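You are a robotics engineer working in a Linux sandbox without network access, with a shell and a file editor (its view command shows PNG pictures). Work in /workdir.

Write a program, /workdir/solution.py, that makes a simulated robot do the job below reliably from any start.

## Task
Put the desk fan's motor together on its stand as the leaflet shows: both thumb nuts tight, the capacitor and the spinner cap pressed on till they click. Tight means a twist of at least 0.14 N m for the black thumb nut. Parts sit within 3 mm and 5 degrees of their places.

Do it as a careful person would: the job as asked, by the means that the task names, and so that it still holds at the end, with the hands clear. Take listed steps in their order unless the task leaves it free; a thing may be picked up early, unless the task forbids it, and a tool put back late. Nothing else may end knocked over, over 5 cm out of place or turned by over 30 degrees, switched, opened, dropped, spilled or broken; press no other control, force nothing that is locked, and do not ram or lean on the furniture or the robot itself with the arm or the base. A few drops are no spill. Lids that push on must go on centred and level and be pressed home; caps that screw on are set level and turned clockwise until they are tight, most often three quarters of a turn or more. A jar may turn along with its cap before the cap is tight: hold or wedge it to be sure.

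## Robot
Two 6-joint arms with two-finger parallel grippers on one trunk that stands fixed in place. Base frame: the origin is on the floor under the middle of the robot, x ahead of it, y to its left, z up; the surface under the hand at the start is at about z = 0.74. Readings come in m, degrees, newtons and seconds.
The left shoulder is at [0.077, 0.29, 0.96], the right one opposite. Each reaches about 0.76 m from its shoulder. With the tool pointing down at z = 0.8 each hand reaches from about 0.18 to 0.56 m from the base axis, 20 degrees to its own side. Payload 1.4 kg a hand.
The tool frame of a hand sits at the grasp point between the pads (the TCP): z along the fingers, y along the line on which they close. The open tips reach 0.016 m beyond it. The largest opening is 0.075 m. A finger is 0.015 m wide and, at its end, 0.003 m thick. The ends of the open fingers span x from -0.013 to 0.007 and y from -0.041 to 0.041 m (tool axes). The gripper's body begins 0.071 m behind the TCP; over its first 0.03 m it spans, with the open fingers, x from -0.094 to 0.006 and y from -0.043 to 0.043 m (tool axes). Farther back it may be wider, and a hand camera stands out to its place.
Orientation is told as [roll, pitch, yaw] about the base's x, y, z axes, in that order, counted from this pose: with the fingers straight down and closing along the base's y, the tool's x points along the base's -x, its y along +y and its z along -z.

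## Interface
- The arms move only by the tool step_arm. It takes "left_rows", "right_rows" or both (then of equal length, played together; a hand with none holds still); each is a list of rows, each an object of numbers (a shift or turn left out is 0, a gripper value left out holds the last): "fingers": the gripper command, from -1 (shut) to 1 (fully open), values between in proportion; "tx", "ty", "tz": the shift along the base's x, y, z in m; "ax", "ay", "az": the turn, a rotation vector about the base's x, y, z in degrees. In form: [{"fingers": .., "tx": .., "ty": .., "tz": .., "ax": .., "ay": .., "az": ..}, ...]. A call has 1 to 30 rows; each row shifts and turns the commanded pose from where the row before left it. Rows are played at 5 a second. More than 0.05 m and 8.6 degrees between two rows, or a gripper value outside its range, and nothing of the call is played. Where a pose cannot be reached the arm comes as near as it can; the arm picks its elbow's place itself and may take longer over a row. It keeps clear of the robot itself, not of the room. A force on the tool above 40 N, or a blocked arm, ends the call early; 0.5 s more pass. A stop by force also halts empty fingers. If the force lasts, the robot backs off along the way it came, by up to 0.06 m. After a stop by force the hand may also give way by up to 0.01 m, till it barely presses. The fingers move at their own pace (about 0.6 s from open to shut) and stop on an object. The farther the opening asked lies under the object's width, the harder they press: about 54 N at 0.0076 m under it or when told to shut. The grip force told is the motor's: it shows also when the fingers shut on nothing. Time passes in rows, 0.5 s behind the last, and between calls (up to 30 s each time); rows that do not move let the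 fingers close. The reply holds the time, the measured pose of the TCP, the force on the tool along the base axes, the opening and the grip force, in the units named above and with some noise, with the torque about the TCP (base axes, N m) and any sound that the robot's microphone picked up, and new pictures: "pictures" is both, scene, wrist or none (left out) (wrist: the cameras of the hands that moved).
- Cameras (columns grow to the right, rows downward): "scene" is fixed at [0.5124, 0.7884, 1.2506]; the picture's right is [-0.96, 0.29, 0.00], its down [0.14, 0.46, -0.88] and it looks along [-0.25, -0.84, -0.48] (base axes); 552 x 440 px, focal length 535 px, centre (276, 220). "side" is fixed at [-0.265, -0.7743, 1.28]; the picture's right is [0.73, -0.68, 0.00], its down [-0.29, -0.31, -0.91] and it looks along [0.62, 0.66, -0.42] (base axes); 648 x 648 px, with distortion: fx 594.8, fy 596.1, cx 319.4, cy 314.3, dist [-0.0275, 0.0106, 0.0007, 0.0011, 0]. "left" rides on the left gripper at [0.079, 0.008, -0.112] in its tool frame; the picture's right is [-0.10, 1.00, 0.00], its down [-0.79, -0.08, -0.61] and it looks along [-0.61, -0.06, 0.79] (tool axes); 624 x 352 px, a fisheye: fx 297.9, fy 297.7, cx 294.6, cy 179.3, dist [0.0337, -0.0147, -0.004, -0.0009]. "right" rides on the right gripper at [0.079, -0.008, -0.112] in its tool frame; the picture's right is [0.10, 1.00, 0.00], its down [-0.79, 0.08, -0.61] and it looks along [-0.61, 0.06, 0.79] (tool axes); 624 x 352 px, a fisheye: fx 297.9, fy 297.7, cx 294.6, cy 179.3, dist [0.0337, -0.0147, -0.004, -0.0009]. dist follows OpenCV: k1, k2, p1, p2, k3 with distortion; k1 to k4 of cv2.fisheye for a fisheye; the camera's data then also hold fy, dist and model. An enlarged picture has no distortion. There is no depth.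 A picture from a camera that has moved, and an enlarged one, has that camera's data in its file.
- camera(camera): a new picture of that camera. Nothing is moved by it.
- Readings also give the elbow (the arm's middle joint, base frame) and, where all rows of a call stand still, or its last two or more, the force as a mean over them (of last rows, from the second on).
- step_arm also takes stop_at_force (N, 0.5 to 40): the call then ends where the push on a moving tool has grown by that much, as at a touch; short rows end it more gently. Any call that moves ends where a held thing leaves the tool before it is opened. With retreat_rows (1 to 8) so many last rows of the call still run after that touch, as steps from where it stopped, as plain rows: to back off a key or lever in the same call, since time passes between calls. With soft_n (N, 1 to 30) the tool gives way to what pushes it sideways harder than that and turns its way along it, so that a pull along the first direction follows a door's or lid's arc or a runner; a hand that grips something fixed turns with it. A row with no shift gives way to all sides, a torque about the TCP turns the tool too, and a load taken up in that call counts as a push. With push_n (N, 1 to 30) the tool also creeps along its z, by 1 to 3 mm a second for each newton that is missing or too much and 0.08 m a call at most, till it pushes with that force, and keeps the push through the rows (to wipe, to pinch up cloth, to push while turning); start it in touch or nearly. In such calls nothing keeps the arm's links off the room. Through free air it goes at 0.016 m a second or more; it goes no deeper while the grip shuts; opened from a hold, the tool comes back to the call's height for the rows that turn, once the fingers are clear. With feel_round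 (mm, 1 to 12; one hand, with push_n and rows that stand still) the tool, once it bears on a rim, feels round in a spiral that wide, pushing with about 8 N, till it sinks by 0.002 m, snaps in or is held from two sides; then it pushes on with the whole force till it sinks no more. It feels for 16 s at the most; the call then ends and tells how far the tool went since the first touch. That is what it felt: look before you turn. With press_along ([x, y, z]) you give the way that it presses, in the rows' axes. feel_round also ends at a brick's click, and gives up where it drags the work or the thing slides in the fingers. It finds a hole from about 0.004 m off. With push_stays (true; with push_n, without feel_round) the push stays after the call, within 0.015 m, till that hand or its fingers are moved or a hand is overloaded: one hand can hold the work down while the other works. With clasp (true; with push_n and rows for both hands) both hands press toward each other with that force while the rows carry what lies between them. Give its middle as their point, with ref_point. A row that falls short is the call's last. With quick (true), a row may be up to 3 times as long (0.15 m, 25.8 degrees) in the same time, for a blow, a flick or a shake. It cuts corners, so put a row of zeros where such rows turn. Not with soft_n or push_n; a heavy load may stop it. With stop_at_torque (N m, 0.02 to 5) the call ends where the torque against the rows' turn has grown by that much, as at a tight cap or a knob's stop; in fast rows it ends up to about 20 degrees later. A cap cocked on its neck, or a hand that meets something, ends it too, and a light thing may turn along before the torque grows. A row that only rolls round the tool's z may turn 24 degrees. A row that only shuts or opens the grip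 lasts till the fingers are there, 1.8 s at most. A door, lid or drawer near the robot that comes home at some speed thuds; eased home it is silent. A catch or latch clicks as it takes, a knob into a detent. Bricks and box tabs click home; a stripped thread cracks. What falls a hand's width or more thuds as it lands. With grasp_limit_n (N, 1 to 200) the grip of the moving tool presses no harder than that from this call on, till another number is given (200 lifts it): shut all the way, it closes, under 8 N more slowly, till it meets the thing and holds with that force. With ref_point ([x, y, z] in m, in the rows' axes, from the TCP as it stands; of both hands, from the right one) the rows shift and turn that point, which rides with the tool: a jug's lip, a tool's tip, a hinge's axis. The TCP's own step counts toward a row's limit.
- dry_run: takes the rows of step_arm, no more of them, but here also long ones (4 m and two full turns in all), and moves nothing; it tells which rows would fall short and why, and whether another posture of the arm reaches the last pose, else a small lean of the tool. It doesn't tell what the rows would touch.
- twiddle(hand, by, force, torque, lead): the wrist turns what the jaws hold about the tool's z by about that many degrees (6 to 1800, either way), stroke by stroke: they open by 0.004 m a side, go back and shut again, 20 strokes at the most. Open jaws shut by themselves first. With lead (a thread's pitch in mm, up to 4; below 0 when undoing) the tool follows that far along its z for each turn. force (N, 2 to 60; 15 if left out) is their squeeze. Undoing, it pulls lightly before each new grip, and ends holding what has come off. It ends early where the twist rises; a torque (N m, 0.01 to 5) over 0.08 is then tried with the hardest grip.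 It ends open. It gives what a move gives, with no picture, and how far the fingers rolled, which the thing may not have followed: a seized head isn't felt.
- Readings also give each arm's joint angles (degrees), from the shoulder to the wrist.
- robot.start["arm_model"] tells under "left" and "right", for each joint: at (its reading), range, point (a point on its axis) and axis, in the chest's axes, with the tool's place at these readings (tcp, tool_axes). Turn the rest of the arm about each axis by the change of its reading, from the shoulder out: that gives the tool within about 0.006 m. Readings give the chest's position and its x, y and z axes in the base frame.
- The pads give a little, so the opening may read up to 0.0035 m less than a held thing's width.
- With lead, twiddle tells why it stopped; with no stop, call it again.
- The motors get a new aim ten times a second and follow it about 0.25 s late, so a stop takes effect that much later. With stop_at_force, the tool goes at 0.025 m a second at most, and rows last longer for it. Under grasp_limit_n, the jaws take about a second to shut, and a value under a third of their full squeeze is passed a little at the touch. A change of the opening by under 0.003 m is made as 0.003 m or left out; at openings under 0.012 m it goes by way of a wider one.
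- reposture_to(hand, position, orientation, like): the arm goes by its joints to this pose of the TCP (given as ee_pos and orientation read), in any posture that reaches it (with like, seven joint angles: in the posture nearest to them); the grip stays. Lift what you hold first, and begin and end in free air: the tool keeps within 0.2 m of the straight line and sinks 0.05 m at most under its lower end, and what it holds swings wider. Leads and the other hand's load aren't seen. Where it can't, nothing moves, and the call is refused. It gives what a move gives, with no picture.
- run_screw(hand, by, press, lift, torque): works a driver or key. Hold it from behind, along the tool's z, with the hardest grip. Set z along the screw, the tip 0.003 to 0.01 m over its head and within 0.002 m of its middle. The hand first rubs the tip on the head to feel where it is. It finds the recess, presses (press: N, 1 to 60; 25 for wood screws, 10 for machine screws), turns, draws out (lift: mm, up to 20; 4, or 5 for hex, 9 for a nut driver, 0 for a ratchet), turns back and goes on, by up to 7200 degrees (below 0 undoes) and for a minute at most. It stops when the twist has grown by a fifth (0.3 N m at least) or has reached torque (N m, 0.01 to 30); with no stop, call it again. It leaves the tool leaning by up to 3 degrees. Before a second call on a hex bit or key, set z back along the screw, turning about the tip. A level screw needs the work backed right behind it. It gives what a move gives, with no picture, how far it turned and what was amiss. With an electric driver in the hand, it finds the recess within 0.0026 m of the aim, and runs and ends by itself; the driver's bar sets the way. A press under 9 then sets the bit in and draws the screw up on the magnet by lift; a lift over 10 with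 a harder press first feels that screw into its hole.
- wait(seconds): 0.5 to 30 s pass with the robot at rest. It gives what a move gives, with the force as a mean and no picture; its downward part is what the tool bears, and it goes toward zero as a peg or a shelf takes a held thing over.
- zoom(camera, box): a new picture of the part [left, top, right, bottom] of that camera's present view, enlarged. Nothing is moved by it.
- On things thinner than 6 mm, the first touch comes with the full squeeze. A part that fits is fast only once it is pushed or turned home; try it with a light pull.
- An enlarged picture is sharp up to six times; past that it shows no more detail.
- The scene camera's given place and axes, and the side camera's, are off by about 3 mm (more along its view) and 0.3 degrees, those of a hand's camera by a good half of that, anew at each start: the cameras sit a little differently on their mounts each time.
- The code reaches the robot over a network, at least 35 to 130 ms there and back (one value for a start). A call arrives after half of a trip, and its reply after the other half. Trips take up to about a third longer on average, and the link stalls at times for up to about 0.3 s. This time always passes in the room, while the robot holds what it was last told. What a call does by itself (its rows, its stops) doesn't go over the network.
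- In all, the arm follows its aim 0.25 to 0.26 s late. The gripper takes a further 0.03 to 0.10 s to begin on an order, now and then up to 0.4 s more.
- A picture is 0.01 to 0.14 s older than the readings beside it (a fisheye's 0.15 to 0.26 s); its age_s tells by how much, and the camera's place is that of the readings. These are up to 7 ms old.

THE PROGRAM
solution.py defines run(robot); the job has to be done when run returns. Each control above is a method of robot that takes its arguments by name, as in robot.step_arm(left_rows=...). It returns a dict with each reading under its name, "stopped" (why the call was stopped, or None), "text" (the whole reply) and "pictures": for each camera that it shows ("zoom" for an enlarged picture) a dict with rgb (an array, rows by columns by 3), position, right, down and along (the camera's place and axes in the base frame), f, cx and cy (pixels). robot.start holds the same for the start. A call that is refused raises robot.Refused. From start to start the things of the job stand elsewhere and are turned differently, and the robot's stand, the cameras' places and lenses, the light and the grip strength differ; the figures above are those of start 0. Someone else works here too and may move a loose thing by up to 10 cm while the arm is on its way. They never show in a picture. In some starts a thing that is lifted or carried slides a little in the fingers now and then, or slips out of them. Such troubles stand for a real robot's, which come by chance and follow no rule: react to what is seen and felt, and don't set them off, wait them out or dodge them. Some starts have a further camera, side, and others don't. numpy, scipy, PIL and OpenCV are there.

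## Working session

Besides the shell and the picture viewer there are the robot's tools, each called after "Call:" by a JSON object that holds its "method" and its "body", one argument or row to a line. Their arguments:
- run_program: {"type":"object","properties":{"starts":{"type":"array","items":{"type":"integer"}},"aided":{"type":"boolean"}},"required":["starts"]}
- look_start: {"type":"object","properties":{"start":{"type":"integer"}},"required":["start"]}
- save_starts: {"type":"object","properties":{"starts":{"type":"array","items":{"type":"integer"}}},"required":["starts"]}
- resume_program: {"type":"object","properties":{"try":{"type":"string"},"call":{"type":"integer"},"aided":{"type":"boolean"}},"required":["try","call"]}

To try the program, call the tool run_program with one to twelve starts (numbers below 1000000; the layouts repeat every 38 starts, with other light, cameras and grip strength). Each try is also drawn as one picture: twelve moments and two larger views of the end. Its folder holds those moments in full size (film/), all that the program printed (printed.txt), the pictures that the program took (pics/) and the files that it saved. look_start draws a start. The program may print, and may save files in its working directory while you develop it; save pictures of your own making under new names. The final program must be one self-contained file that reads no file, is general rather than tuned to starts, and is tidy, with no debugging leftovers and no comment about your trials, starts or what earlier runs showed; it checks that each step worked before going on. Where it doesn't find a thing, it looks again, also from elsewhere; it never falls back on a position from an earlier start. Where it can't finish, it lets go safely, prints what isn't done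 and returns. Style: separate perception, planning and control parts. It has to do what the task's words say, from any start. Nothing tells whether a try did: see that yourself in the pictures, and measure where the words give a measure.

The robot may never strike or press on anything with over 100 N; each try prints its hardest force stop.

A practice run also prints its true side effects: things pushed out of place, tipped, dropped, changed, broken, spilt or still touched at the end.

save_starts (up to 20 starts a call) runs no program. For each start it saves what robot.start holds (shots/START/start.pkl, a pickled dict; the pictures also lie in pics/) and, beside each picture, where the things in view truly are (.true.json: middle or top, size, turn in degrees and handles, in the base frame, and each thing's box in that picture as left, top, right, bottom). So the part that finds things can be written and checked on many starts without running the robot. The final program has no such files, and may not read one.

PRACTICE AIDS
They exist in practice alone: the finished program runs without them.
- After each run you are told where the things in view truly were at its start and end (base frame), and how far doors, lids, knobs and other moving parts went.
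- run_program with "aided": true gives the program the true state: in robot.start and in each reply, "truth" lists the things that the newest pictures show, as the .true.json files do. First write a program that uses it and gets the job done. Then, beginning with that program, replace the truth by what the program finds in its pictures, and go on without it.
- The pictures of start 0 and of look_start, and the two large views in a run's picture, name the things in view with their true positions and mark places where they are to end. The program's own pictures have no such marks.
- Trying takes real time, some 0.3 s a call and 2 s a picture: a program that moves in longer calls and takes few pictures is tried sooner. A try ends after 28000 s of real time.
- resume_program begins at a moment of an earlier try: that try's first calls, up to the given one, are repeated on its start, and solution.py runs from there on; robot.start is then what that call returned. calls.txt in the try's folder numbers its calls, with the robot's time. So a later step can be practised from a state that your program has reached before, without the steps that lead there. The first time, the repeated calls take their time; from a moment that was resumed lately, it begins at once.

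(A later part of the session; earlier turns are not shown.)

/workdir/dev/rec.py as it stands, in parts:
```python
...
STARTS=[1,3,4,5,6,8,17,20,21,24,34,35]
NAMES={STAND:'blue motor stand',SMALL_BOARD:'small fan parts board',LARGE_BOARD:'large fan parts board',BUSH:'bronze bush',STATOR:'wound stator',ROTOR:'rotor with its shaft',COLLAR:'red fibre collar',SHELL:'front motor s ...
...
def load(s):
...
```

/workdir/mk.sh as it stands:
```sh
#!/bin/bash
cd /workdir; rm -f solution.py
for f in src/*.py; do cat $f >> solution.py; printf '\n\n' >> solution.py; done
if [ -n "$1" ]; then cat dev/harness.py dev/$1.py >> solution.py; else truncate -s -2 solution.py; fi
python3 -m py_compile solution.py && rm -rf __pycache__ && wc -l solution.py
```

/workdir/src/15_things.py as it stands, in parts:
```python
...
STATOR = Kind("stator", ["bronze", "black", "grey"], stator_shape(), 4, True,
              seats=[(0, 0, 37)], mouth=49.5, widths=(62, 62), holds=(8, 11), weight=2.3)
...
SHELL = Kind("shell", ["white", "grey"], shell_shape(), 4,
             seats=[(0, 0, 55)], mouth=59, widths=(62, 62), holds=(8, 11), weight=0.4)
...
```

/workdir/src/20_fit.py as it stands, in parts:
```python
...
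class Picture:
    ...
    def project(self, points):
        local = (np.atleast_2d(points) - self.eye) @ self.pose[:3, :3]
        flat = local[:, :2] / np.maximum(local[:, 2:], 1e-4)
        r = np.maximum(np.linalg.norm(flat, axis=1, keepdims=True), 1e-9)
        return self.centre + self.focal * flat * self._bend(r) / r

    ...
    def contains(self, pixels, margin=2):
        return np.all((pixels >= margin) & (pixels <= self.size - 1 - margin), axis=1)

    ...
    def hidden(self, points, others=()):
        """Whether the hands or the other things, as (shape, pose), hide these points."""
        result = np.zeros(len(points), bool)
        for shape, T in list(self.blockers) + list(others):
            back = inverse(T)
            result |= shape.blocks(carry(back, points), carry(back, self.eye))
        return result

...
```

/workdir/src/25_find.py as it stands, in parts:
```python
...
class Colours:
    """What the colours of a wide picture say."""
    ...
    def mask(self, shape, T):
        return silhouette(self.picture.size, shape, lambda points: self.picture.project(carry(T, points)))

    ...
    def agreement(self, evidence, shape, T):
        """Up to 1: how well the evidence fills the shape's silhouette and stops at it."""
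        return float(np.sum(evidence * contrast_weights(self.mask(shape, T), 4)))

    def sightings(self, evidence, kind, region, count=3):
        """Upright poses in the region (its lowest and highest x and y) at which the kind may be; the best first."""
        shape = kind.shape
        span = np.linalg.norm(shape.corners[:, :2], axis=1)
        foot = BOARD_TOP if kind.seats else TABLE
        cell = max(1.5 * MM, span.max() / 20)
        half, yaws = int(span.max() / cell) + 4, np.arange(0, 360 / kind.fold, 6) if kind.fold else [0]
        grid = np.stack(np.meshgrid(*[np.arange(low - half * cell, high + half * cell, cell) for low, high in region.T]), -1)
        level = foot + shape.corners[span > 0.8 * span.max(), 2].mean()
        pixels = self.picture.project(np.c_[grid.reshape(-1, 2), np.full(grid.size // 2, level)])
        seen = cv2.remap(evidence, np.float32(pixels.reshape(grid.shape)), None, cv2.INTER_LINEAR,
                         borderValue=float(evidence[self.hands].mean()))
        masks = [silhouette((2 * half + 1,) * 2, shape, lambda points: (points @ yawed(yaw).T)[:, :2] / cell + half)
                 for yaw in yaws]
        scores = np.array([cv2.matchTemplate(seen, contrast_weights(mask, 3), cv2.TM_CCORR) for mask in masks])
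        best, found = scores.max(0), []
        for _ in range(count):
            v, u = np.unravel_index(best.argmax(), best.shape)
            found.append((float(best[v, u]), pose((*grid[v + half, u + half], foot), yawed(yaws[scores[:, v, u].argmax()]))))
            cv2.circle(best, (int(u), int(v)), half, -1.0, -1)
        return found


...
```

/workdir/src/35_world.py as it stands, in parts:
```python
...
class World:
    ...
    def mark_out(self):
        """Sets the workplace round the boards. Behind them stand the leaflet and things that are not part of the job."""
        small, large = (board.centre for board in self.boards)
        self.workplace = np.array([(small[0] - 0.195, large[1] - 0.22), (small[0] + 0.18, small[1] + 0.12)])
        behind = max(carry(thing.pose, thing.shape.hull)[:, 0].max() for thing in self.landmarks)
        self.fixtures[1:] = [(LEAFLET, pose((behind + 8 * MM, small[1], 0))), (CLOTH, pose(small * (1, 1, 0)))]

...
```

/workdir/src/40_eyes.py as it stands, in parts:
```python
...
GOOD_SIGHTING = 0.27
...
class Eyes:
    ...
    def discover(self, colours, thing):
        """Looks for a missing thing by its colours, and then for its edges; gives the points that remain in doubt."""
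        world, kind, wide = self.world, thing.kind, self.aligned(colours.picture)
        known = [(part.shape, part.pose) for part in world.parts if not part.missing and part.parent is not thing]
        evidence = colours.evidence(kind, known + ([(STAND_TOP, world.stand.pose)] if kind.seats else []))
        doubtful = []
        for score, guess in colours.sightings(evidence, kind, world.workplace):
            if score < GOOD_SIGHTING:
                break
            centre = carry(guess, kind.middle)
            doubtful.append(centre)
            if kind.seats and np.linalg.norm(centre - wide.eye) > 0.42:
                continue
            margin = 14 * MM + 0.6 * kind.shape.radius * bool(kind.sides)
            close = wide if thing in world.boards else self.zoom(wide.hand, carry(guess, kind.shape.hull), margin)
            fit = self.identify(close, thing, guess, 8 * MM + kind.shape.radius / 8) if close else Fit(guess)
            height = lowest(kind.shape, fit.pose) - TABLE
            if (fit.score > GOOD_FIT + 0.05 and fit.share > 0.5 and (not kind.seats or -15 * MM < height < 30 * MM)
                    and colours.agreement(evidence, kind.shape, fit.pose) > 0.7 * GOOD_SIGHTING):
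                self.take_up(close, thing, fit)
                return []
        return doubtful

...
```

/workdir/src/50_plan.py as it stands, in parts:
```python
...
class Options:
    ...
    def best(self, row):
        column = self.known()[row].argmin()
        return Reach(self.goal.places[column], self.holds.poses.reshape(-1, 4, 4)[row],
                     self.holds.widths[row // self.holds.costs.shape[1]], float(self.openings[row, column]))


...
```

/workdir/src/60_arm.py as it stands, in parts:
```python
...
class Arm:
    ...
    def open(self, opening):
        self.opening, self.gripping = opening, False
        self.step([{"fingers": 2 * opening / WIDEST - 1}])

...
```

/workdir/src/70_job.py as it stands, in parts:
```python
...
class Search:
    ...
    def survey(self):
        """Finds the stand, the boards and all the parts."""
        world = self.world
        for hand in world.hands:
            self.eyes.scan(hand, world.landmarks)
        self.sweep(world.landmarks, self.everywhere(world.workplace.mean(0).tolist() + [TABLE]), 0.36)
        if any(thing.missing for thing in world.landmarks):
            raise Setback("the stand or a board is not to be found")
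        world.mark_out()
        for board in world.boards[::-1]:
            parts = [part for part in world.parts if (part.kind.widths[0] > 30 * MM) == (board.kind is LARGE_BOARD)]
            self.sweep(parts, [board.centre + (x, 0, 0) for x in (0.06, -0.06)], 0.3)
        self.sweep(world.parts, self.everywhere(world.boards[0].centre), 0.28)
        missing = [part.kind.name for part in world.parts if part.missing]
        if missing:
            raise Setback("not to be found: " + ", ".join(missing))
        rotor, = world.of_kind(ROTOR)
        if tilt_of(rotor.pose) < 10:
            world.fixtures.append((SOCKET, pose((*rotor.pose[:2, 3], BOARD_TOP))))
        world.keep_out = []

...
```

```bash
cd /workdir && grep -E "identify|FOUND|END|sightings shell|match" runs/030_start12/dev.txt | cut -c1-190 | sed 's/ inn .* sd / sd /' | head -70; echo; grep -E "END" runs/030_start5/dev.txt | cut -c1-150
```

```text
[2 0] identify stand score 0.74 share 1.00 tilt 1 [378.93  86.68 780.57] t 4.1
[2 0] FOUND stand [372.83  83.22 784.28] tilt 0 ['TRUE [0.38, 0.087, 0.783] yaw 176.0 tilt 0 z [0.74, 0.826]']
[2 0] identify large board score 0.79 share 0.66 tilt 0 [ 355.06 -308.56  745.82] t 1.0
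[2 0] FOUND large board [ 355.72 -311.3   744.  ] tilt 0 ['TRUE [0.371, -0.307, 0.744] yaw -92.0 tilt 0 z [0.74, 0.748]']
[2 0] identify small board score 0.85 share 0.63 tilt 0 [362.77 271.77 742.  ] t 1.0
[2 0] FOUND small board [361.88 272.26 743.94] tilt 0 ['TRUE [0.366, 0.274, 0.752] yaw -94.0 tilt 0 z [0.74, 0.764]']
[3 0] match stand score 0.62 share 0.82 sd [26.34 24.68 13.14  2.55  2.53  4.11] t 1.4
[3 0] match small board score 0.85 share 1.00 sd [2.56 1.1  2.92 0.71 0.91 0.63] t 0.3
[3 0] match large board score 0.71 share 0.84 sd [2.32 1.52 3.22 0.28 0.34 0.46] t 0.3
[6 20] match large board score 0.79 share 0.79 sd [13.52  4.18  4.59  0.76  0.62  0.38] t 0.5
[6 20] sightings shell [('0.65', [276.0, -386.0]), ('0.43', [539.0, -244.0]), ('0.40', [539.0, 28.0])]
[7 20] identify stator score 0.60 share 1.00 tilt 0 [ 274.69 -376.17  757.39] t 3.1
[7 20] FOUND stator [ 274.69 -376.17  757.39] tilt 0 ['TRUE [0.272, -0.237, 0.765] yaw -112.0 tilt 0 z [0.748, 0.782]']
[10 36] match large board score 0.71 share 0.80 sd [5.25 3.09 1.57 0.43 0.46 0.25] t 0.6
[11 36] identify fan blade score 0.89 share 0.95 tilt 1 [ 429.34 -321.11  760.88] t 4.2
[11 36] FOUND fan blade [ 430.87 -312.09  760.8 ] tilt 1 ['TRUE [0.433, -0.312, 0.761] yaw -178.0 tilt 0 z [0.748, 0.774]']
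[11 36] sightings shell [('0.36', [397.0, -41.0]), ('0.31', [391.0, -181.0]), ('0.30', [345.0, -39.0])]
[12 36] identify shell score 0.00 share 0.00 tilt 0 [ 390.83 -181.22  758.5 ] t 6.0
[14 53] match large board score 0.85 share 0.63 sd [2.96 2.37 1.92 0.33 0.38 0.21] t 0.6
[14 53] sightings shell [('0.51', [539.0, -250.0]), ('0.45', [535.0, 28.0]), ('0.44', [539.0, -173.0])]
[17 80] match stand score 0.70 share 0.38 sd [2.84 2.72 1.66 0.37 0.31 0.25] t 0.8
[17 80] match small board score 0.86 share 0.94 sd [1.03 0.58 1.09 0.17 0.19 0.26] t 0.1
[18 80] identify rotor score 0.00 share 0.00 tilt 0 [288.26 317.49 800.5 ] t 3.9
[19 80] identify rotor score 0.42 share 1.00 tilt 156 [ 515.7  -100.6   819.24] t 3.2
[20 80] identify capacitor score 0.97 share 1.00 tilt 90 [261.3  254.11 756.93] t 2.3
[20 80] FOUND capacitor [261.3  254.11 756.93] tilt 90 ['TRUE [0.268, 0.256, 0.755] yaw -20.0 tilt 90 z [0.748, 0.762]']
[21 80] identify thumb nut score 0.74 share 1.00 tilt 1 [210.99 236.18 748.02] t 1.7
[21 80] FOUND thumb nut [210.99 236.18 748.02] tilt 1 ['TRUE [0.209, 0.35, 0.746] yaw -40.0 tilt 0 z [0.74, 0.753]', 'TRUE [0.218, 0.237, 0.746] yaw 84.0 tilt 0 z [0.74, 0.753]']
[22 80] identify thumb nut score 0.73 share 1.00 tilt 1 [203.11 347.39 749.91] t 1.5
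[22 80] FOUND thumb nut [203.11 347.39 749.91] tilt 1 ['TRUE [0.209, 0.35, 0.746] yaw -40.0 tilt 0 z [0.74, 0.753]', 'TRUE [0.218, 0.237, 0.746] yaw 84.0 tilt 0 z [0.74, 0.753]']
[23 80] identify bush score 0.87 share 0.81 tilt 0 [354.4  219.66 755.36] t 1.2
[23 80] FOUND bush [354.4  219.66 755.36] tilt 0 ['TRUE [0.36, 0.221, 0.756] yaw -60.0 tilt 0 z [0.748, 0.764]']
[27 109] match stand score 0.63 share 0.98 sd [2.02 1.91 1.37 0.31 0.32 0.22] t 0.7
[27 109] match small board score 0.89 share 0.92 sd [0.85 0.62 0.99 0.17 0.21 0.23] t 0.0
[28 109] identify rotor score 0.73 share 1.00 tilt 1 [455.08 266.14 805.83] t 4.5
[28 109] FOUND rotor [455.08 266.14 805.83] tilt 1 ['TRUE [0.461, 0.268, 0.804] yaw -94.0 tilt 0 z [0.752, 0.857]']
[29 109] identify spinner cap score 0.98 share 1.00 tilt 0 [295.09 336.28 758.48] t 3.0
[29 109] FOUND spinner cap [295.09 336.28 758.48] tilt 0 ['TRUE [0.3, 0.337, 0.758] yaw -94.0 tilt 0 z [0.748, 0.769]']
[30 109] identify collar score 0.97 share 0.73 tilt 0 [435.08 315.61 752.39] t 1.7
[30 109] FOUND collar [435.08 315.61 752.39] tilt 0 ['TRUE [0.439, 0.318, 0.753] yaw 8.0 tilt 0 z [0.748, 0.759]']
[32 126] match stand score 0.54 share 0.63 sd [1.4  1.06 1.02 0.18 0.23 0.2 ] t 0.2
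[32 126] match small board score 0.83 share 0.72 sd [0.67 0.55 0.73 0.14 0.2  0.17] t 0.1
[32 126] match large board score 0.84 share 0.29 sd [1.19 0.67 1.09 0.13 0.18 0.16] t 0.1
[32 126] sightings shell [('0.24', [211.0, 393.0])]
[34 135] match stand score 0.62 share 0.75 sd [1.86 2.55 1.69 0.32 0.37 0.2 ] t 0.7
[34 135] match small board score 0.87 share 0.74 sd [0.82 0.42 0.91 0.21 0.17 0.18] t 0.1
[34 135] match large board score 0.92 share 0.21 sd [1.11 0.58 1.27 0.14 0.15 0.16] t 0.2
[34 135] sightings shell [('0.46', [539.0, -177.0]), ('0.44', [527.0, -91.0]), ('0.42', [539.0, 26.0])]
[36 142] match stand score 0.72 share 0.50 sd [1.24 1.35 0.83 0.19 0.18 0.2 ] t 0.2
[36 142] match small board score 0.83 share 0.34 sd [0.75 0.39 0.73 0.12 0.14 0.17] t 0.0
[36 142] match large board score 0.79 share 0.81 sd [1.14 0.56 0.95 0.11 0.13 0.17] t 0.1
[36 142] sightings shell [('0.42', [537.0, -179.0]), ('0.35', [539.0, 111.0]), ('0.34', [539.0, 32.0])]
[39 152] match stand score 0.66 share 0.32 sd [1.35 1.68 1.08 0.26 0.25 0.21] t 0.6
[39 152] match small board score 0.40 share 0.25 sd [0.67 0.55 0.94 0.18 0.19 0.17] t 0.1
[39 152] sightings shell [('0.32', [539.0, 111.0]), ('0.31', [539.0, -175.0]), ('0.30', [539.0, 36.0])]
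[41 168] match large board score 0.83 share 0.83 sd [1.41 1.24 0.91 0.24 0.26 0.18] t 0.5
[41 168] sightings shell [('0.43', [535.0, -248.0]), ('0.40', [539.0, -175.0]), ('0.35', [539.0, 65.0])]
[43 176] match large board score 0.69 share 0.64 sd [1.7  1.61 1.17 0.34 0.33 0.17] t 0.4
[43 176] sightings shell []
[43 176] END stand [372.  85. 784.] 0 ['TRUE [0.38, 0.087, 0.783] yaw 176.0 tilt 0 z [0.74, 0.826]']
[43 176] END small board [359. 274. 744.] 0 ['TRUE [0.366, 0.274, 0.752] yaw -94.0 tilt 0 z [0.74, 0.764]']
[43 176] END large board [ 360. -310.  744.] 0 ['TRUE [0.371, -0.307, 0.744] yaw -92.0 tilt 0 z [0.74, 0.748]']
[43 176] END bush [354. 221. 755.] 0 ['TRUE [0.36, 0.221, 0.756] yaw -60.0 tilt 0 z [0.748, 0.764]']
[43 176] END stator [ 271. -376.  756.] 0 ['TRUE [0.272, -0.237, 0.765] yaw -112.0 tilt 0 z [0.748, 0.782]']
[43 176] END rotor [454. 267. 806.] 1 ['TRUE [0.461, 0.268, 0.804] yaw -94.0 tilt 0 z [0.752, 0.857]']
[43 176] END collar [434. 317. 752.] 0 ['TRUE [0.439, 0.318, 0.753] yaw 8.0 tilt 0 z [0.748, 0.759]']
[43 176] END shell False False ['TRUE [0.281, -0.375, 0.758] yaw -78.0 tilt 0 z [0.748, 0.769]']
[43 176] END thumb nut [210. 237. 747.] 1 ['TRUE [0.209, 0.35, 0.746] yaw -40.0 tilt 0 z [0.74, 0.753]', 'TRUE [0.218, 0.237, 0.746] yaw 84.0 tilt 0 z [0.74, 0.753]']
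[43 176] END thumb nut [202. 348. 749.] 1 ['TRUE [0.209, 0.35, 0.746] yaw -40.0 tilt 0 z [0.74, 0.753]', 'TRUE [0.218, 0.237, 0.746] yaw 84.0 tilt 0 z [0.74, 0.753]']
[43 176] END capacitor [260. 255. 756.] 90 ['TRUE [0.268, 0.256, 0.755] yaw -20.0 tilt 90 z [0.748, 0.762]']

[26 87] END stand [400. 105. 784.] 0 ['TRUE [0.393, 0.109, 0.783] yaw -33.0 tilt 0 z [0.74, 0.826]']
[26 87] END small board [370. 327. 744.] 0 ['TRUE [0.361, 0.33, 0.752] yaw -90.0 tilt 0 z [0.74, 0.764]']
[26 87] END large board [ 360. -225.  744.] 0 ['TRUE [0.36, -0.22, 0.744] yaw -90.0 tilt 0 z [0.74, 0.748]']
[26 87] END bush [380. 240. 748.] 90 ['TRUE [0.372, 0.245, 0.747] yaw -179.0 tilt 90 z [0.737, 0.756]']
[26 87] END stator [ 251. -106.  763.] 11 ['TRUE [0.249, -0.102, 0.762] yaw 71.0 tilt 11 z [0.737, 0.786]']
[26 87] END rotor [463. 326. 807.] 1 ['TRUE [0.456, 0.329, 0.804] yaw -90.0 tilt 0 z [0.752, 0.857]']
[26 87] END collar [364. 326. 751.] 0 ['TRUE [0.352, 0.327, 0.753] yaw -172.0 tilt 0 z [0.748, 0.759]']
[26 87] END shell [ 210. -296.  757.] 9 ['TRUE [0.21, -0.293, 0.755] yaw 89.0 tilt 9 z [0.74, 0.77]']
[26 87] END thumb nut [289. 321. 754.] 1 ['TRUE [0.359, 0.408, 0.749] yaw 126.0 tilt 48 z [0.735, 0.763]', 'TRUE [0.28, 0.323, 0.754] yaw -91.0 tilt 0
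[26 87] END thumb nut [369. 405. 750.] 48 ['TRUE [0.359, 0.408, 0.749] yaw 126.0 tilt 48 z [0.735, 0.763]', 'TRUE [0.28, 0.323, 0.754] yaw -91.0 tilt 
[26 87] END capacitor [308. 272. 756.] 90 ['TRUE [0.3, 0.275, 0.755] yaw -57.0 tilt 90 z [0.748, 0.762]']
[26 87] END fan blade [ 422. -263.  760.] 0 ['TRUE [0.429, -0.26, 0.761] yaw 80.0 tilt 0 z [0.748, 0.774]']
[26 87] END spinner cap [376. 356. 758.] 1 ['TRUE [0.365, 0.36, 0.758] yaw 2.0 tilt 0 z [0.748, 0.769]']
```

```bash
cd /workdir && cat > dev/sub.py <<'EOF'
def sub(f, a, b):
    f = '/workdir/src/' + f; s = open(f).read(); assert s.count(a) == 1, (f, a, s.count(a)); open(f, 'w').write(s.replace(a, b))
EOF
cd dev && python3 - <<'EOF'
from sub import sub
sub('25_find.py', '''    def sightings(self''', '''    def bears_out(self, evidence, kind, T):
        """Whether the colours at a fit are those of the kind. The stator is told from the shell by its windings."""
        wound = np.mean(self.shares["bronze"][self.mask(kind.shape, T) > 0]) > 0.08
        return self.agreement(evidence, kind.shape, T) > 0.19 and kind is not (SHELL if wound else STATOR)

    def sightings(self''')
sub('25_find.py', '''        best, found = scores.max(0), []
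''', '''        best, found = scores.max(0), []
        best[best < cv2.dilate(best, np.ones((3, 3), np.uint8))] = -1
        best[[0, -1]] = best[:, [0, -1]] = -1
''')
sub('40_eyes.py', "colours.agreement(evidence, kind.shape, fit.pose) > 0.7 * GOOD_SIGHTING", "colours.bears_out(evidence, kind, fit.pose)")
sub('70_job.py', '''        world.mark_out()
''', '''        world.mark_out()
        for part in world.parts:
            part.missing = True
''')
EOF
cat > c10.py <<'EOF'
from rec import *
fits=pickle.load(open('/workdir/dev/fits.pkl','rb')); K={k.name:k for k in NAMES}; out={'stator':[], 'shell':[]}
for s in STARTS:
    w,rec,truth,d=load(s)
    for s_,k,i,T,sc,sh in fits:
        if s_==s and k in out:
            for r in rec:
                if r['tag']!='zoom':
                    p=r['pic']; c=T[:3,3]
                    if p.contains(p.project(c),30)[0] and not p.hidden(c[None])[0] and np.linalg.norm(c-p.eye)<.42:
                        C=Colours(p); out[k].append(np.mean(C.shares['bronze'][C.mask(K[k].shape,T)>0]))
for k,v in out.items(): print(k,len(v),np.percentile(v,[0,5,50,95,100]))
EOF
python3 c10.py
```

```text
stator 18 [0.1472 0.1556 0.1813 0.2324 0.2509]
shell 19 [0.0002 0.0007 0.0087 0.022  0.0264]
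```

```bash
cd /workdir && ./mk.sh full
```

```text
2621 solution.py
```

Call:
{"method": "run_program", "body": {
  "starts": [12,5],
  "aided": true
}}

```text
start 12: the program ran to its end; ended at 1056 s after 579 calls; force stops 0; side effects: none; picture: runs/031_start12/film.png
truly, at the start (base frame, m): blue motor stand middle [0.38, 0.087, 0.783], turned 176.0 degrees; bronze bush middle [0.36, 0.221, 0.756], turned -60.0 degrees; wound stator middle [0.272, -0.237, 0.765], turned -112.0 degrees; rotor with its shaft middle [0.461, 0.268, 0.804], turned -94.0 degrees; red fibre collar middle [0.439, 0.318, 0.753], turned 8.0 degrees; front motor shell middle [0.281, -0.375, 0.758], turned -78.0 degrees; teal fan blade middle [0.433, -0.312, 0.761], turned -178.0 degrees; black thumb nut middle [0.209, 0.35, 0.746], turned -40.0 degrees; black thumb nut middle [0.218, 0.237, 0.746], turned 84.0 degrees; yellow run capacitor middle [0.268, 0.256, 0.755], turned -20.0 degrees; white spinner cap middle [0.3, 0.337, 0.758], turned -94.0 degrees; small fan parts board middle [0.366, 0.274, 0.752], turned -94.0 degrees; red t-shirt middle [0.641, 0.289, 0.772], its own corners (two of the hem, then the upper outer ends) [[0.637, 0.368, 0.741], [0.645, 0.296, 0.741], [0.543, 0.24, 0.741], [0.718, 0.344, 0.741]], the middle of its top edge [0.619, 0.205, 0.745], 20% lying open; large fan parts board middle [0.371, -0.307, 0.744], turned -92.0 degrees; fan motor leaflet middle [0.637, -0.063, 0.873], turned -89.0 degrees; steel test chassis middle [0.53, 0.15, 1.391], turned -90.0 degrees
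truly, at the end (base frame, m): blue motor stand middle [0.345, 0.042, 0.783], turned 178.0 degrees; bronze bush middle [0.358, 0.043, 0.766], turned -1.0 degrees; wound stator middle [0.357, 0.043, 0.786], turned -92.0 degrees; rotor with its shaft middle [0.358, 0.043, 0.814], turned -130.0 degrees; red fibre collar middle [0.357, 0.043, 0.8], turned -14.0 degrees; front motor shell middle [0.358, 0.043, 0.805], turned -92.0 degrees; teal fan blade middle [0.35, 0.048, 0.843], turned 174.0 degrees; black thumb nut middle [0.384, 0.067, 0.817], turned -83.0 degrees; black thumb nut middle [0.331, 0.017, 0.817], turned -87.0 degrees; yellow run capacitor middle [0.297, 0.044, 0.766], turned -2.0 degrees; white spinner cap middle [0.358, 0.043, 0.866], turned -147.0 degrees; large fan parts board middle [0.371, -0.307, 0.744], turned -92.0 degrees; small fan parts board middle [0.366, 0.274, 0.752], turned -94.0 degrees; mug middle [0.02, -0.66, 0.847], turned 110.0 degrees; red t-shirt middle [0.641, 0.289, 0.772], its own corners (two of the hem, then the upper outer ends) [[0.637, 0.368, 0.741], [0.645, 0.296, 0.741], [0.543, 0.24, 0.741], [0.718, 0.344, 0.741]], the middle of its top edge [0.619, 0.205, 0.745], 20% lying open
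The motor is put together.
calls 579 sim 1056.4 real 2612 cpu 247

start 5: the program ran to its end; ended at 1250 s after 750 calls; force stops 0; side effects: none; picture: runs/031_start5/film.png
truly, at the start (base frame, m): blue motor stand middle [0.393, 0.109, 0.783], turned -33.0 degrees; bronze bush middle [0.372, 0.245, 0.747], turned -179.0 degrees; wound stator middle [0.249, -0.102, 0.762], turned 71.0 degrees; rotor with its shaft middle [0.456, 0.329, 0.804], turned -90.0 degrees; red fibre collar middle [0.352, 0.327, 0.753], turned -172.0 degrees; front motor shell middle [0.21, -0.293, 0.755], turned 89.0 degrees; teal fan blade middle [0.429, -0.26, 0.761], turned 80.0 degrees; black thumb nut middle [0.359, 0.408, 0.749], turned 126.0 degrees; black thumb nut middle [0.28, 0.323, 0.754], turned -91.0 degrees; yellow run capacitor middle [0.3, 0.275, 0.755], turned -57.0 degrees; white spinner cap middle [0.365, 0.36, 0.758], turned 2.0 degrees; small fan parts board middle [0.361, 0.33, 0.752], turned -90.0 degrees; large fan parts board middle [0.36, -0.22, 0.744], turned -90.0 degrees; fan motor leaflet middle [0.648, -0.003, 0.873], turned -90.0 degrees; red t-shirt middle [0.641, 0.339, 0.772], its own corners (two of the hem, then the upper outer ends) [[0.637, 0.418, 0.741], [0.645, 0.346, 0.741], [0.543, 0.29, 0.741], [0.718, 0.394, 0.741]], the middle of its top edge [0.619, 0.255, 0.745], 20% lying open
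truly, at the end (base frame, m): blue motor stand middle [0.31, 0.057, 0.783], turned -32.0 degrees; bronze bush middle [0.3, 0.064, 0.766], turned 103.0 degrees; wound stator middle [0.3, 0.064, 0.786], turned 58.0 degrees; rotor with its shaft middle [0.3, 0.064, 0.814], turned -136.0 degrees; red fibre collar middle [0.3, 0.063, 0.8], turned 139.0 degrees; front motor shell middle [0.3, 0.063, 0.805], turned 58.0 degrees; teal fan blade middle [0.307, 0.07, 0.843], turned 75.0 degrees; black thumb nut middle [0.335, 0.072, 0.817], turned -173.0 degrees; yellow run capacitor middle [0.351, 0.031, 0.767], turned -32.0 degrees; white spinner cap middle [0.3, 0.064, 0.866], turned -44.0 degrees; small fan parts board middle [0.361, 0.33, 0.752], turned -90.0 degrees; large fan parts board middle [0.36, -0.22, 0.744], turned -90.0 degrees; mug middle [0.02, -0.61, 0.847], turned 110.0 degrees; red t-shirt middle [0.641, 0.339, 0.772], its own corners (two of the hem, then the upper outer ends) [[0.637, 0.418, 0.741], [0.645, 0.346, 0.741], [0.543, 0.29, 0.741], [0.718, 0.394, 0.741]], the middle of its top edge [0.619, 0.255, 0.745], 20% lying open
Setback: the fingers have missed the bush
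Setback: the bush is not where it was
Setback: it has shifted in the fingers
Setback: it has shifted in the fingers
The motor is put together.
calls 750 sim 1250.0 real 3035 cpu 298
```

View /workdir/runs/031_start5/film.png

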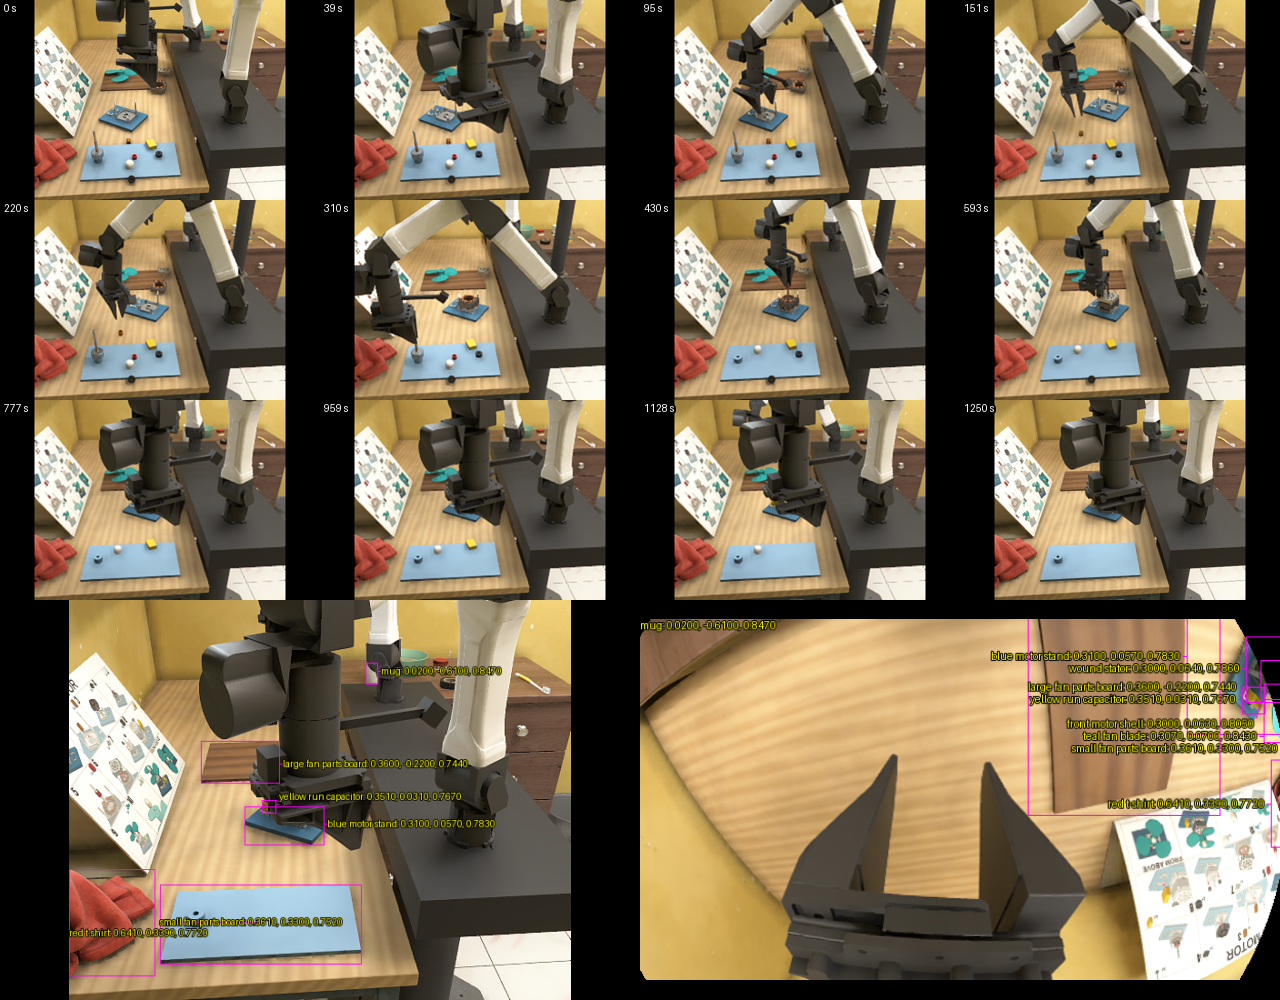

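```bash
cd /workdir && grep -E "MOUNT|RECOVER|<next_move|<tighten|SITS|>put_down|<haul|<stroke" runs/031_start5/dev.txt | cut -c1-200
```

```text
[39 112] <haul None cpu 0.3
[43 116] MOUNT 0 bush
[46 121] SITS bush False [-34.11 193.76 -19.19] tilt 89.1 ['TRUE [0.372, 0.245, 0.747] yaw -179.0 tilt 90 z [0.737, 0.756]']
[46 121] <next_move (left Reach(steep 31 w 14 open 26 at [380.02 229.59 756.99]) on its foot) cpu 1.2
[57 139] >put_down left on its foot on its foot
[67 151] <next_move (left Reach(steep 35 w 14 open 26 at [406.62 185.04 756.9 ]) on its foot) cpu 1.6
[76 168] RECOVER Setback('the fingers have missed the bush') take < fetch < mount < persist
[79 171] MOUNT 0 bush
[82 173] SITS bush False [  7.08 171.14 -19.69] tilt 92.2 ['TRUE [0.389, 0.205, 0.747] yaw 174.0 tilt 90 z [0.737, 0.756]']
[82 173] <next_move (left Reach(steep 47 w 14 open 26 at [405.05 212.55 757.79]) on its foot) cpu 0.7
[84 180] RECOVER Setback('the bush is not where it was') take < fetch < mount < persist
[85 182] MOUNT 0 bush
[88 186] SITS bush False [  1.85 168.96 -19.5 ] tilt 90.5 ['TRUE [0.389, 0.205, 0.747] yaw 174.0 tilt 90 z [0.737, 0.756]']
[88 186] <next_move (left Reach(steep 46 w 14 open 26 at [399.38 213.21 758.35]) on its foot) cpu 0.6
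[98 202] >put_down left on its foot on its foot
[108 216] <next_move (left Reach(steep 5 w 14 open 26 at [408.14 197.13 765.64]) seat) cpu 1.8
[131 248] SITS bush True [-1.03 -0.39  0.37] tilt 0.0 ['TRUE [0.298, 0.063, 0.766] yaw 106.0 tilt 180 z [0.758, 0.774]']
[131 248] MOUNT 1 stator
[135 256] SITS stator False [  43.41 -166.86  -23.5 ] tilt 11.0 ['TRUE [0.249, -0.102, 0.762] yaw 71.0 tilt 11 z [0.737, 0.786]']
[135 256] <next_move (right Reach(steep 11 w 62 open 74 at [ 253.81 -100.45  773.16]) seat) cpu 0.3
[156 288] SITS stator True [-0.55  0.24  0.7 ] tilt 0.2 ['TRUE [0.299, 0.064, 0.786] yaw 58.0 tilt 0 z [0.769, 0.803]']
[156 288] MOUNT 2 rotor
[160 296] SITS rotor False [ -7.8  309.15  -9.07] tilt 0.4 ['TRUE [0.456, 0.329, 0.804] yaw -90.0 tilt 0 z [0.752, 0.857]']
[160 296] <next_move (left Reach(steep 0 w 8 open 20 at [467.26 325.89 818.93]) seat) cpu 0.5
[184 341] SITS rotor True [0.17 0.42 0.91] tilt 0.4 ['TRUE [0.301, 0.063, 0.814] yaw -135.0 tilt 0 z [0.762, 0.867]']
[184 341] MOUNT 3 collar
[187 347] SITS collar False [-94.52 252.18 -48.31] tilt 0.0 ['TRUE [0.352, 0.327, 0.753] yaw -172.0 tilt 0 z [0.748, 0.759]']
[187 347] <next_move (left Reach(steep 0 w 14 open 26 at [363.22 324.42 767.93]) seat) cpu 0.5
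[195 359] RECOVER Unsure('it has shifted in the fingers') watch_load < fetch < mount < persist
[196 362] >put_down left on its foot on its side
[203 371] MOUNT 3 collar
[206 373] SITS collar False [  6.35 181.42 -56.23] tilt 0.0 ['TRUE [0.4, 0.214, 0.745] yaw -179.0 tilt 0 z [0.74, 0.751]']
[206 373] <next_move (left Reach(steep 0 w 14 open 26 at [410.76 210.2  759.98]) seat) cpu 0.3
[214 384] RECOVER Unsure('it has shifted in the fingers') watch_load < fetch < mount < persist
[215 386] >put_down left on its foot on its side
[222 395] MOUNT 3 collar
[225 396] SITS collar False [  3.21 180.97 -56.25] tilt 0.0 ['TRUE [0.398, 0.214, 0.745] yaw -179.0 tilt 0 z [0.74, 0.751]']
[225 396] <next_move (left Reach(steep 0 w 14 open 26 at [408.03 211.61 759.95]) seat) cpu 0.4
[256 445] SITS collar True [ 0.51  0.55 -0.37] tilt 0.1 ['TRUE [0.301, 0.063, 0.8] yaw 139.0 tilt 0 z [0.795, 0.806]']
[256 445] MOUNT 4 shell
[260 458] SITS shell False [ 111.44 -351.11  -49.08] tilt 8.7 ['TRUE [0.21, -0.293, 0.755] yaw 89.0 tilt 9 z [0.74, 0.77]']
[260 458] <next_move (right Reach(steep 21 w 62 open 74 at [ 216.13 -295.1   766.02]) seat) cpu 0.2
[284 499] SITS shell True [0.13 0.08 1.06] tilt 0.1 ['TRUE [0.3, 0.063, 0.805] yaw 58.0 tilt 0 z [0.795, 0.816]']
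[284 499] MOUNT 5 thumb nut
[288 508] SITS thumb nut False [-179.05  186.18  -63.08] tilt 0.1 ['TRUE [0.359, 0.408, 0.749] yaw 126.0 tilt 48 z [0.735, 0.763]', 'TRUE [0.28, 0.323, 0.754] yaw -91.0 tilt 0 z [0.748, 0.761]']
[288 508] <next_move (left Reach(steep 0 w 20 open 32 at [291.99 322.44 768.03]) seat) cpu 0.5
[312 540] SITS thumb nut True [-0.59  0.09  4.31] tilt 0.5 ['TRUE [0.359, 0.408, 0.749] yaw 126.0 tilt 48 z [0.735, 0.763]', 'TRUE [0.335, 0.072, 0.822] yaw -132.0 tilt 0 z [0.816, 0.829]']
[312 540] <stroke (6.18 T[25.19 26.45 89.5 ] 128) cpu 0.7
[312 540] <stroke (7.22 T[25.07 26.4  89.5 ] 135) cpu 0.5
[406 707] <tighten 0.25 cpu 0.4
[409 708] MOUNT 6 thumb nut
[412 712] SITS thumb nut False [-106.33  351.81  -68.32] tilt 47.8 ['TRUE [0.359, 0.408, 0.749] yaw 126.0 tilt 48 z [0.735, 0.763]', 'TRUE [0.335, 0.072, 0.817] yaw -173.0 tilt 0 z [0.811, 0.824]']
[412 712] <next_move (left Reach(steep 28 w 20 open 32 at [370.89 414.23 759.92]) seat) cpu 0.3
[436 747] SITS thumb nut True [-0.   -0.23  4.66] tilt 0.2 ['TRUE [0.264, 0.055, 0.822] yaw -29.0 tilt 0 z [0.816, 0.829]', 'TRUE [0.335, 0.072, 0.817] yaw -173.0 tilt 0 z [0.811, 0.824]']
[436 747] <stroke (17.5 T[-28.59 -24.83  89.04] 45) cpu 0.5
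[436 747] <stroke (13.3 T[-22.92 -27.31  89.04] 67.5) cpu 0.5
[603 998] <tighten 0.24 cpu 0.2
[606 999] MOUNT 7 capacitor
[610 1007] SITS capacitor False [-170.87  181.36  -11.  ] tilt 89.5 ['TRUE [0.3, 0.275, 0.755] yaw -83.0 tilt 90 z [0.748, 0.762]']
[610 1007] <next_move (left Reach(steep 1 w 36 open 48 at [308.51 272.73 768.09]) on its side) cpu 2.6
[621 1028] >put_down left on its side on its foot
[631 1042] <next_move (left Reach(steep 46 w 36 open 48 at [408.93 221.65 756.52]) on its foot) cpu 0.9
[641 1060] >put_down left on its foot on its foot
[651 1074] <next_move (left Reach(steep 6 w 36 open 48 at [410.68 223.01 769.26]) seat) cpu 0.5
[680 1115] SITS capacitor True [0.16 0.2  0.74] tilt 0.3 ['TRUE [0.351, 0.031, 0.766] yaw -32.0 tilt 0 z [0.754, 0.779]']
[680 1115] MOUNT 8 fan blade
[684 1122] SITS fan blade False [ 277.42 -217.1   -82.48] tilt 0.1 ['TRUE [0.429, -0.26, 0.761] yaw 80.0 tilt 0 z [0.748, 0.774]']
[684 1122] <next_move (right Reach(steep 5 w 36 open 48 at [ 424.07 -271.54  782.45]) seat) cpu 0.9
[713 1175] SITS fan blade True [0.46 0.21 0.9 ] tilt 0.3 ['TRUE [0.307, 0.07, 0.843] yaw 75.0 tilt 0 z [0.83, 0.856]']
[713 1175] MOUNT 9 spinner cap
[727 1216] SITS spinner cap False [ -33.73  252.92 -108.97] tilt 0.2 ['TRUE [0.402, 0.295, 0.758] yaw 2.0 tilt 0 z [0.748, 0.769]']
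[727 1216] <next_move (left Reach(steep 0 w 24 open 36 at [414.56 292.34 766.97]) seat) cpu 0.4
[749 1246] SITS spinner cap True [ 0.37  0.53 -0.34] tilt 1.4 ['TRUE [0.3, 0.064, 0.866] yaw -44.0 tilt 0 z [0.856, 0.877]']
```

```bash
cd /workdir && awk -F'[][ ]' '$2>=46 && $2<=88' runs/031_start5/dev.txt | grep -vE "match (small|large|stand)|sightings|gaze" | sed 's/ lag .*//; s/ sd .*//; s/ F \[.*\] g / g /' | cut -c1-170; awk -F'[][ ]' '$2>=187 && $2<=235' runs/031_start5/dev.txt | grep "match collar" | cut -c1-200; ls runs/031_start5/ov | awk -F_ '$1>=46 && $1<=232' | tr '\n' ' '
```

```text
[46 121] <inspect None cpu 4.3
[46 121] SITS bush False [-34.11 193.76 -19.19] tilt 89.1 ['TRUE [0.372, 0.245, 0.747] yaw -179.0 tilt 90 z [0.737, 0.756]']
[46 121] >next_move bush T[ 0.  0. 18.] 0 (seat on its foot seat at a slant on its side)
[46 121] <next_move (left Reach(steep 31 w 14 open 26 at [380.02 229.59 756.99]) on its foot) cpu 1.2
[46 121] >take left bush Reach(steep 31 w 14 open 26 at [380.02 229.59 756.99]) 50
[47 129]    step l 7  [368.9 238.1 784.9] g 26.3  
[48 129] match bush score 0.96 share 1.00 inn [ 0.11 -0.51 -0.87 -1.08 -3.05  0.  ]
[49 131]    step l 3  [369.8 238.5 773.6] g 26.3  
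[49 131]      glide [  1.76  -0.12 -10.8 ] -> [ 0.02  0.16  0.01  0.1  -0.04 -0.26]
[50 133]    step l 5  [372.7 237.7 757. ] g 26.3  
[50 133]      glide [  0.32  -0.15 -18.01] -> [ 2.59 -0.89  1.41 -0.29 -0.37 -0.02]
[51 134]    step l 2  [372.1 236.7 757.2] g 26.3  
[51 134]      glide [-2.59  0.89 -1.41] -> [ 2.25 -0.58  1.59 -0.2  -0.37  0.02]
[52 135]    step l 2  [372.1 236.7 757.1] g 26.3  
[52 135]      glide [-2.25  0.58 -1.59] -> [ 2.25 -0.59  1.5  -0.19 -0.37 -0.08]
[53 136]    step l 2  [371.9 236.4 757.1] g 26.3  
[53 136]      glide [-2.25  0.59 -1.5 ] -> [ 2.05 -0.89  1.49 -0.2  -0.37 -0.08]
[54 137]    step l 2  [372.1 236.9 757.1] g 26.3  
[54 137]      glide [-2.05  0.89 -1.49] -> [ 2.18 -0.7   1.5  -0.09 -0.37 -0.13]
[55 138]    step l 1 {'grasp_limit_n': 50} [371.6 237.4 756.8] g 12.2  
[55 138] <take left cpu 1.5
[55 138] >rise
[56 139]    step l 4  [371.  238.  785.4] g 12.2  
[56 139]      glide [ 0.  0. 30.] -> [-0.81  0.14 -1.27 -0.01  0.16  0.02]
[56 139] <rise None cpu 0.2
[57 139] match bush score 0.91 share 0.74 inn [ 0.03  1.46  0.21 -0.53 -1.39  0.11]
[57 139] >put_down left on its foot on its foot
[57 139] >release left 0.014 Goal
[57 139] <release None cpu 0.0
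[57 139] >release left 0.014 Goal
[57 139] <release None cpu 0.0
[57 139] >release left 0.014 Goal
[57 139] <release Reach(steep 31 w 14 open 20 at [407.18 184.9  758.33]) cpu 0.1
[58 143]    step l 8  [395.1 195.  783.8] g 12.2  
[60 145]    step l 5  [396.6 196.1 762. ] g 12.2  
[60 145]      glide [  2.6   -0.07 -20.69] -> [-0.43  0.46 -0.96  0.25  0.38 -0.15]
[61 146]    step l 4  [397.2 194.8 757.4] g 12.2  
[61 146]      glide [ 0.43 -0.46 -6.04] -> [ 0.37 -0.19  1.49  0.04  0.04 -0.04]
[62 147]    step l 2  [397.5 194.4 757.9] g 12.2  
[63 148]    step l 1  [397.6 194.3 758.1] g 20.4  
[63 148] >rise
[64 150]    step l 3  [398.2 193.  787.6] g 20.4  
[64 150]      glide [-0.6  -0.01 29.99] -> [ 1.23 -0.58 -0.3  -0.1  -0.18 -0.08]
[64 150] <rise None cpu 0.2
[64 150] <put_down None cpu 1.3
[64 150] >inspect bush
[65 151]    step l 5  [406.5 173.2 810.5] g 20.4  
[66 151] identify bush score 0.96 share 1.00 tilt 90 [405.82 198.15 746.78] t 2.3
[66 151] match bush score 0.96 share 1.00 inn [-2.13 -0.23 -1.3  -0.44 -1.42  0.14]
[67 151] <inspect None cpu 3.9
[67 151] >next_move bush T[ 0.  0. 18.] 0 (seat seat at a slant on its foot on its side)
[67 151] <next_move (left Reach(steep 35 w 14 open 26 at [406.62 185.04 756.9 ]) on its foot) cpu 1.6
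[67 151] >take left bush Reach(steep 35 w 14 open 26 at [406.62 185.04 756.9 ]) 50
[68 158]    step l 6  [394.2 193.8 785.4] g 26.3  
[69 158] match bush score 0.90 share 1.00 inn [ 0.17 -0.22 -0.58  1.66 -7.57 -0.35]
[70 161]    step l 3  [395.2 195.  774.1] g 26.3  
[70 161]      glide [  3.24   0.98 -10.87] -> [-1.03  0.43 -0.04 -0.05  0.11  0.06]
[71 162]    step l 5  [395.8 194.7 767.9] g 26.3  
[71 162]      glide [  1.35  -0.43 -17.96] -> [-0.65  0.38 11.63  0.37  0.74 -0.22]
[72 164]    step l 3  [396.  194.4 767.4] g 26.3  
[72 164]      glide [  0.65  -0.38 -11.63] -> [-0.45  0.1  11.12  0.47  0.74 -0.21]
[73 165]    step l 3  [397.5 194.  766.5] g 26.3  
[73 165]      glide [  0.45  -0.1  -11.12] -> [ 0.93 -0.7  10.28  0.32  0.99 -0.7 ]
[74 166]    step l 3  [397.8 194.4 766.2] g 26.3  
[74 166]      glide [ -0.93   0.7  -10.28] -> [ 1.11 -0.68 10.    0.32  0.91 -0.72]
[75 167]    step l 3  [397.9 194.  765.9] g 26.3  
[75 167]      glide [ -1.11   0.68 -10.  ] -> [ 1.29 -0.8   9.78  0.11  0.6  -0.71]
[76 168]    step l 1 {'grasp_limit_n': 50} [387.7 194.7 767. ] g 0.0  
[76 168] RECOVER Setback('the fingers have missed the bush') take < fetch < mount < persist
[77 169]    step l 3  [387.3 194.1 767.3] g 0.0  
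[78 170]    step l 1  [399.  193.3 767.1] g 25.9  
[78 170] >rise 0
[79 171]    step l 2  [399.6 193.4 766.6] g 26.3  
[79 171]      glide [-0.08  0.    5.  ] -> [ 0.66  0.08 -5.25 -0.52 -0.94 -0.11]
[79 171] <rise None cpu 0.1
[79 171] MOUNT 0 bush
[79 171] >inspect bush
[80 173]    step l 6  [408.5 170.6 780.6] g 25.9  
[81 173] identify bush score 0.95 share 1.00 tilt 90 [398.29 201.97 746.73] t 1.9
[81 173] match bush score 0.56 share 1.00 inn [-3.59  3.24 -0.04 -3.56 -2.96 -6.55]
[82 173] <inspect None cpu 3.1
[82 173] SITS bush False [  7.08 171.14 -19.69] tilt 92.2 ['TRUE [0.389, 0.205, 0.747] yaw 174.0 tilt 90 z [0.737, 0.756]']
[82 173] >next_move bush T[ 0.  0. 18.] 0 (seat on its foot seat at a slant on its side)
[82 173] <next_move (left Reach(steep 47 w 14 open 26 at [405.05 212.55 757.79]) on its foot) cpu 0.7
[82 173] >take left bush Reach(steep 47 w 14 open 26 at [405.05 212.55 757.79]) 50
[83 180]    step l 14  [395.4 215.3 784.9] g 25.9  
[84 180] match bush score 0.13 share 1.00 inn [-2.59 -3.35 -0.73 -1.79 -4.79  1.15]
[84 180] RECOVER Setback('the bush is not where it was') take < fetch < mount < persist
[84 180] >rise 0
[85 182]    step l 2  [395.  214.1 785.1] g 25.9  
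[85 182]      glide [0. 0. 0.] -> [ 0.61  0.23 -0.56  0.09  0.07 -0.08]
[85 182] <rise None cpu 0.1
[85 182] MOUNT 0 bush
[85 182] >inspect bush
[86 186]    step l 14  [398.5 174.7 805.1] g 25.9  
[87 186] identify bush score 0.96 share 1.00 tilt 90 [397.58 202.19 746.36] t 2.0
[87 186] match bush score 0.96 share 1.00 inn [-6.53  1.51 -0.25  1.43 -6.8  -0.55]
[88 186] <inspect None cpu 3.3
[88 186] SITS bush False [  1.85 168.96 -19.5 ] tilt 90.5 ['TRUE [0.389, 0.205, 0.747] yaw 174.0 tilt 90 z [0.737, 0.756]']
[88 186] >next_move bush T[ 0.  0. 18.] 0 (seat on its foot seat at a slant on its side)
[88 186] <next_move (left Reach(steep 46 w 14 open 26 at [399.38 213.21 758.35]) on its foot) cpu 0.6
[88 186] >take left bush Reach(steep 46 w 14 open 26 at [399.38 213.21 758.35]) 50
[189 353] match collar score 0.96 share 0.76 inn [ 1.19 -0.16 -0.69 -0.08  0.15  3.13] sd [ 0.93  0.64  0.52  0.27  0.28 19.07] t 0.7
[194 359] match collar score 0.38 share 0.76 inn [ 0.07  0.56 -1.61  9.3  11.4  -1.13] sd [1.2  0.57 1.   1.6  2.88 1.53] t 0.3
[195 359] match collar score 0.40 share 0.76 inn [ 0.05  0.68 -1.48 10.36 10.63 -1.46] sd [ 4.52  1.03  4.13  2.82 12.12  1.56] t 0.9
[205 373] match collar score 0.97 share 1.00 inn [ 0.63 -0.59 -1.28 -0.09 -0.07  3.44] sd [2.74 2.69 2.27 5.39 5.39 5.4 ] t 0.5
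[208 378] match collar score 0.94 share 1.00 inn [ 0.34 -0.12 -0.5   0.02 -0.03  0.88] sd [0.74 0.59 0.48 0.26 0.27 5.39] t 0.2
[213 384] match collar score 0.46 share 0.74 inn [ 0.64 -0.05 -2.3   5.12  7.1  -0.37] sd [1.16 0.65 1.   1.74 2.79 1.53] t 0.3
[214 384] match collar score 0.46 share 0.73 inn [ 0.62 -0.03 -2.28  5.32  7.16 -0.41] sd [ 4.39  1.66  4.12  4.42 11.64  1.56] t 0.8
[224 396] match collar score 0.97 share 1.00 inn [ 0.13 -0.05 -1.89 -0.25  0.16  0.72] sd [2.7  2.63 2.28 5.39 5.39 5.4 ] t 0.6
[227 402] match collar score 0.94 share 1.00 inn [ 1.33 -0.66 -0.67  0.04 -0.09 -4.39] sd [0.86 0.65 0.49 0.27 0.28 5.38] t 0.2
[234 410] match collar score 0.80 share 0.78 inn [ 1.17 -0.12 -0.25  0.23  0.12 -0.31] sd [1.2  0.57 1.   1.59 2.88 1.53] t 0.3
0048_0022.jpg 0057_0023.jpg 0066_0024.jpg 0066_0025.jpg 0067_0026.jpg 0069_0027.jpg 0081_0028.jpg 0081_0029.jpg 0084_0030.jpg 0087_0031.jpg 0087_0032.jpg 0090_0033.jpg 0098_0034.jpg 0107_0035.jpg 0107_0036.jpg 0108_0037.jpg 0110_0038.jpg 0119_0039.jpg 0121_0040.jpg 0131_0041.jpg 0134_0042.jpg 0134_0043.jpg 0135_0044.jpg 0137_0045.jpg 0143_0046.jpg 0145_0047.jpg 0156_0048.jpg 0159_0049.jpg 0159_0050.jpg 0160_0051.jpg 0162_0052.jpg 0168_0053.jpg 0170_0054.jpg 0184_0055.jpg 0186_0056.jpg 0186_0057.jpg 0189_0058.jpg 0194_0059.jpg 0195_0060.jpg 0198_0061.jpg 0205_0062.jpg 0205_0063.jpg 0206_0064.jpg 0208_0065.jpg 0213_0066.jpg 0214_0067.jpg 0217_0068.jpg 0224_0069.jpg 0224_0070.jpg 0225_0071.jpg 0227_0072.jpg 
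```

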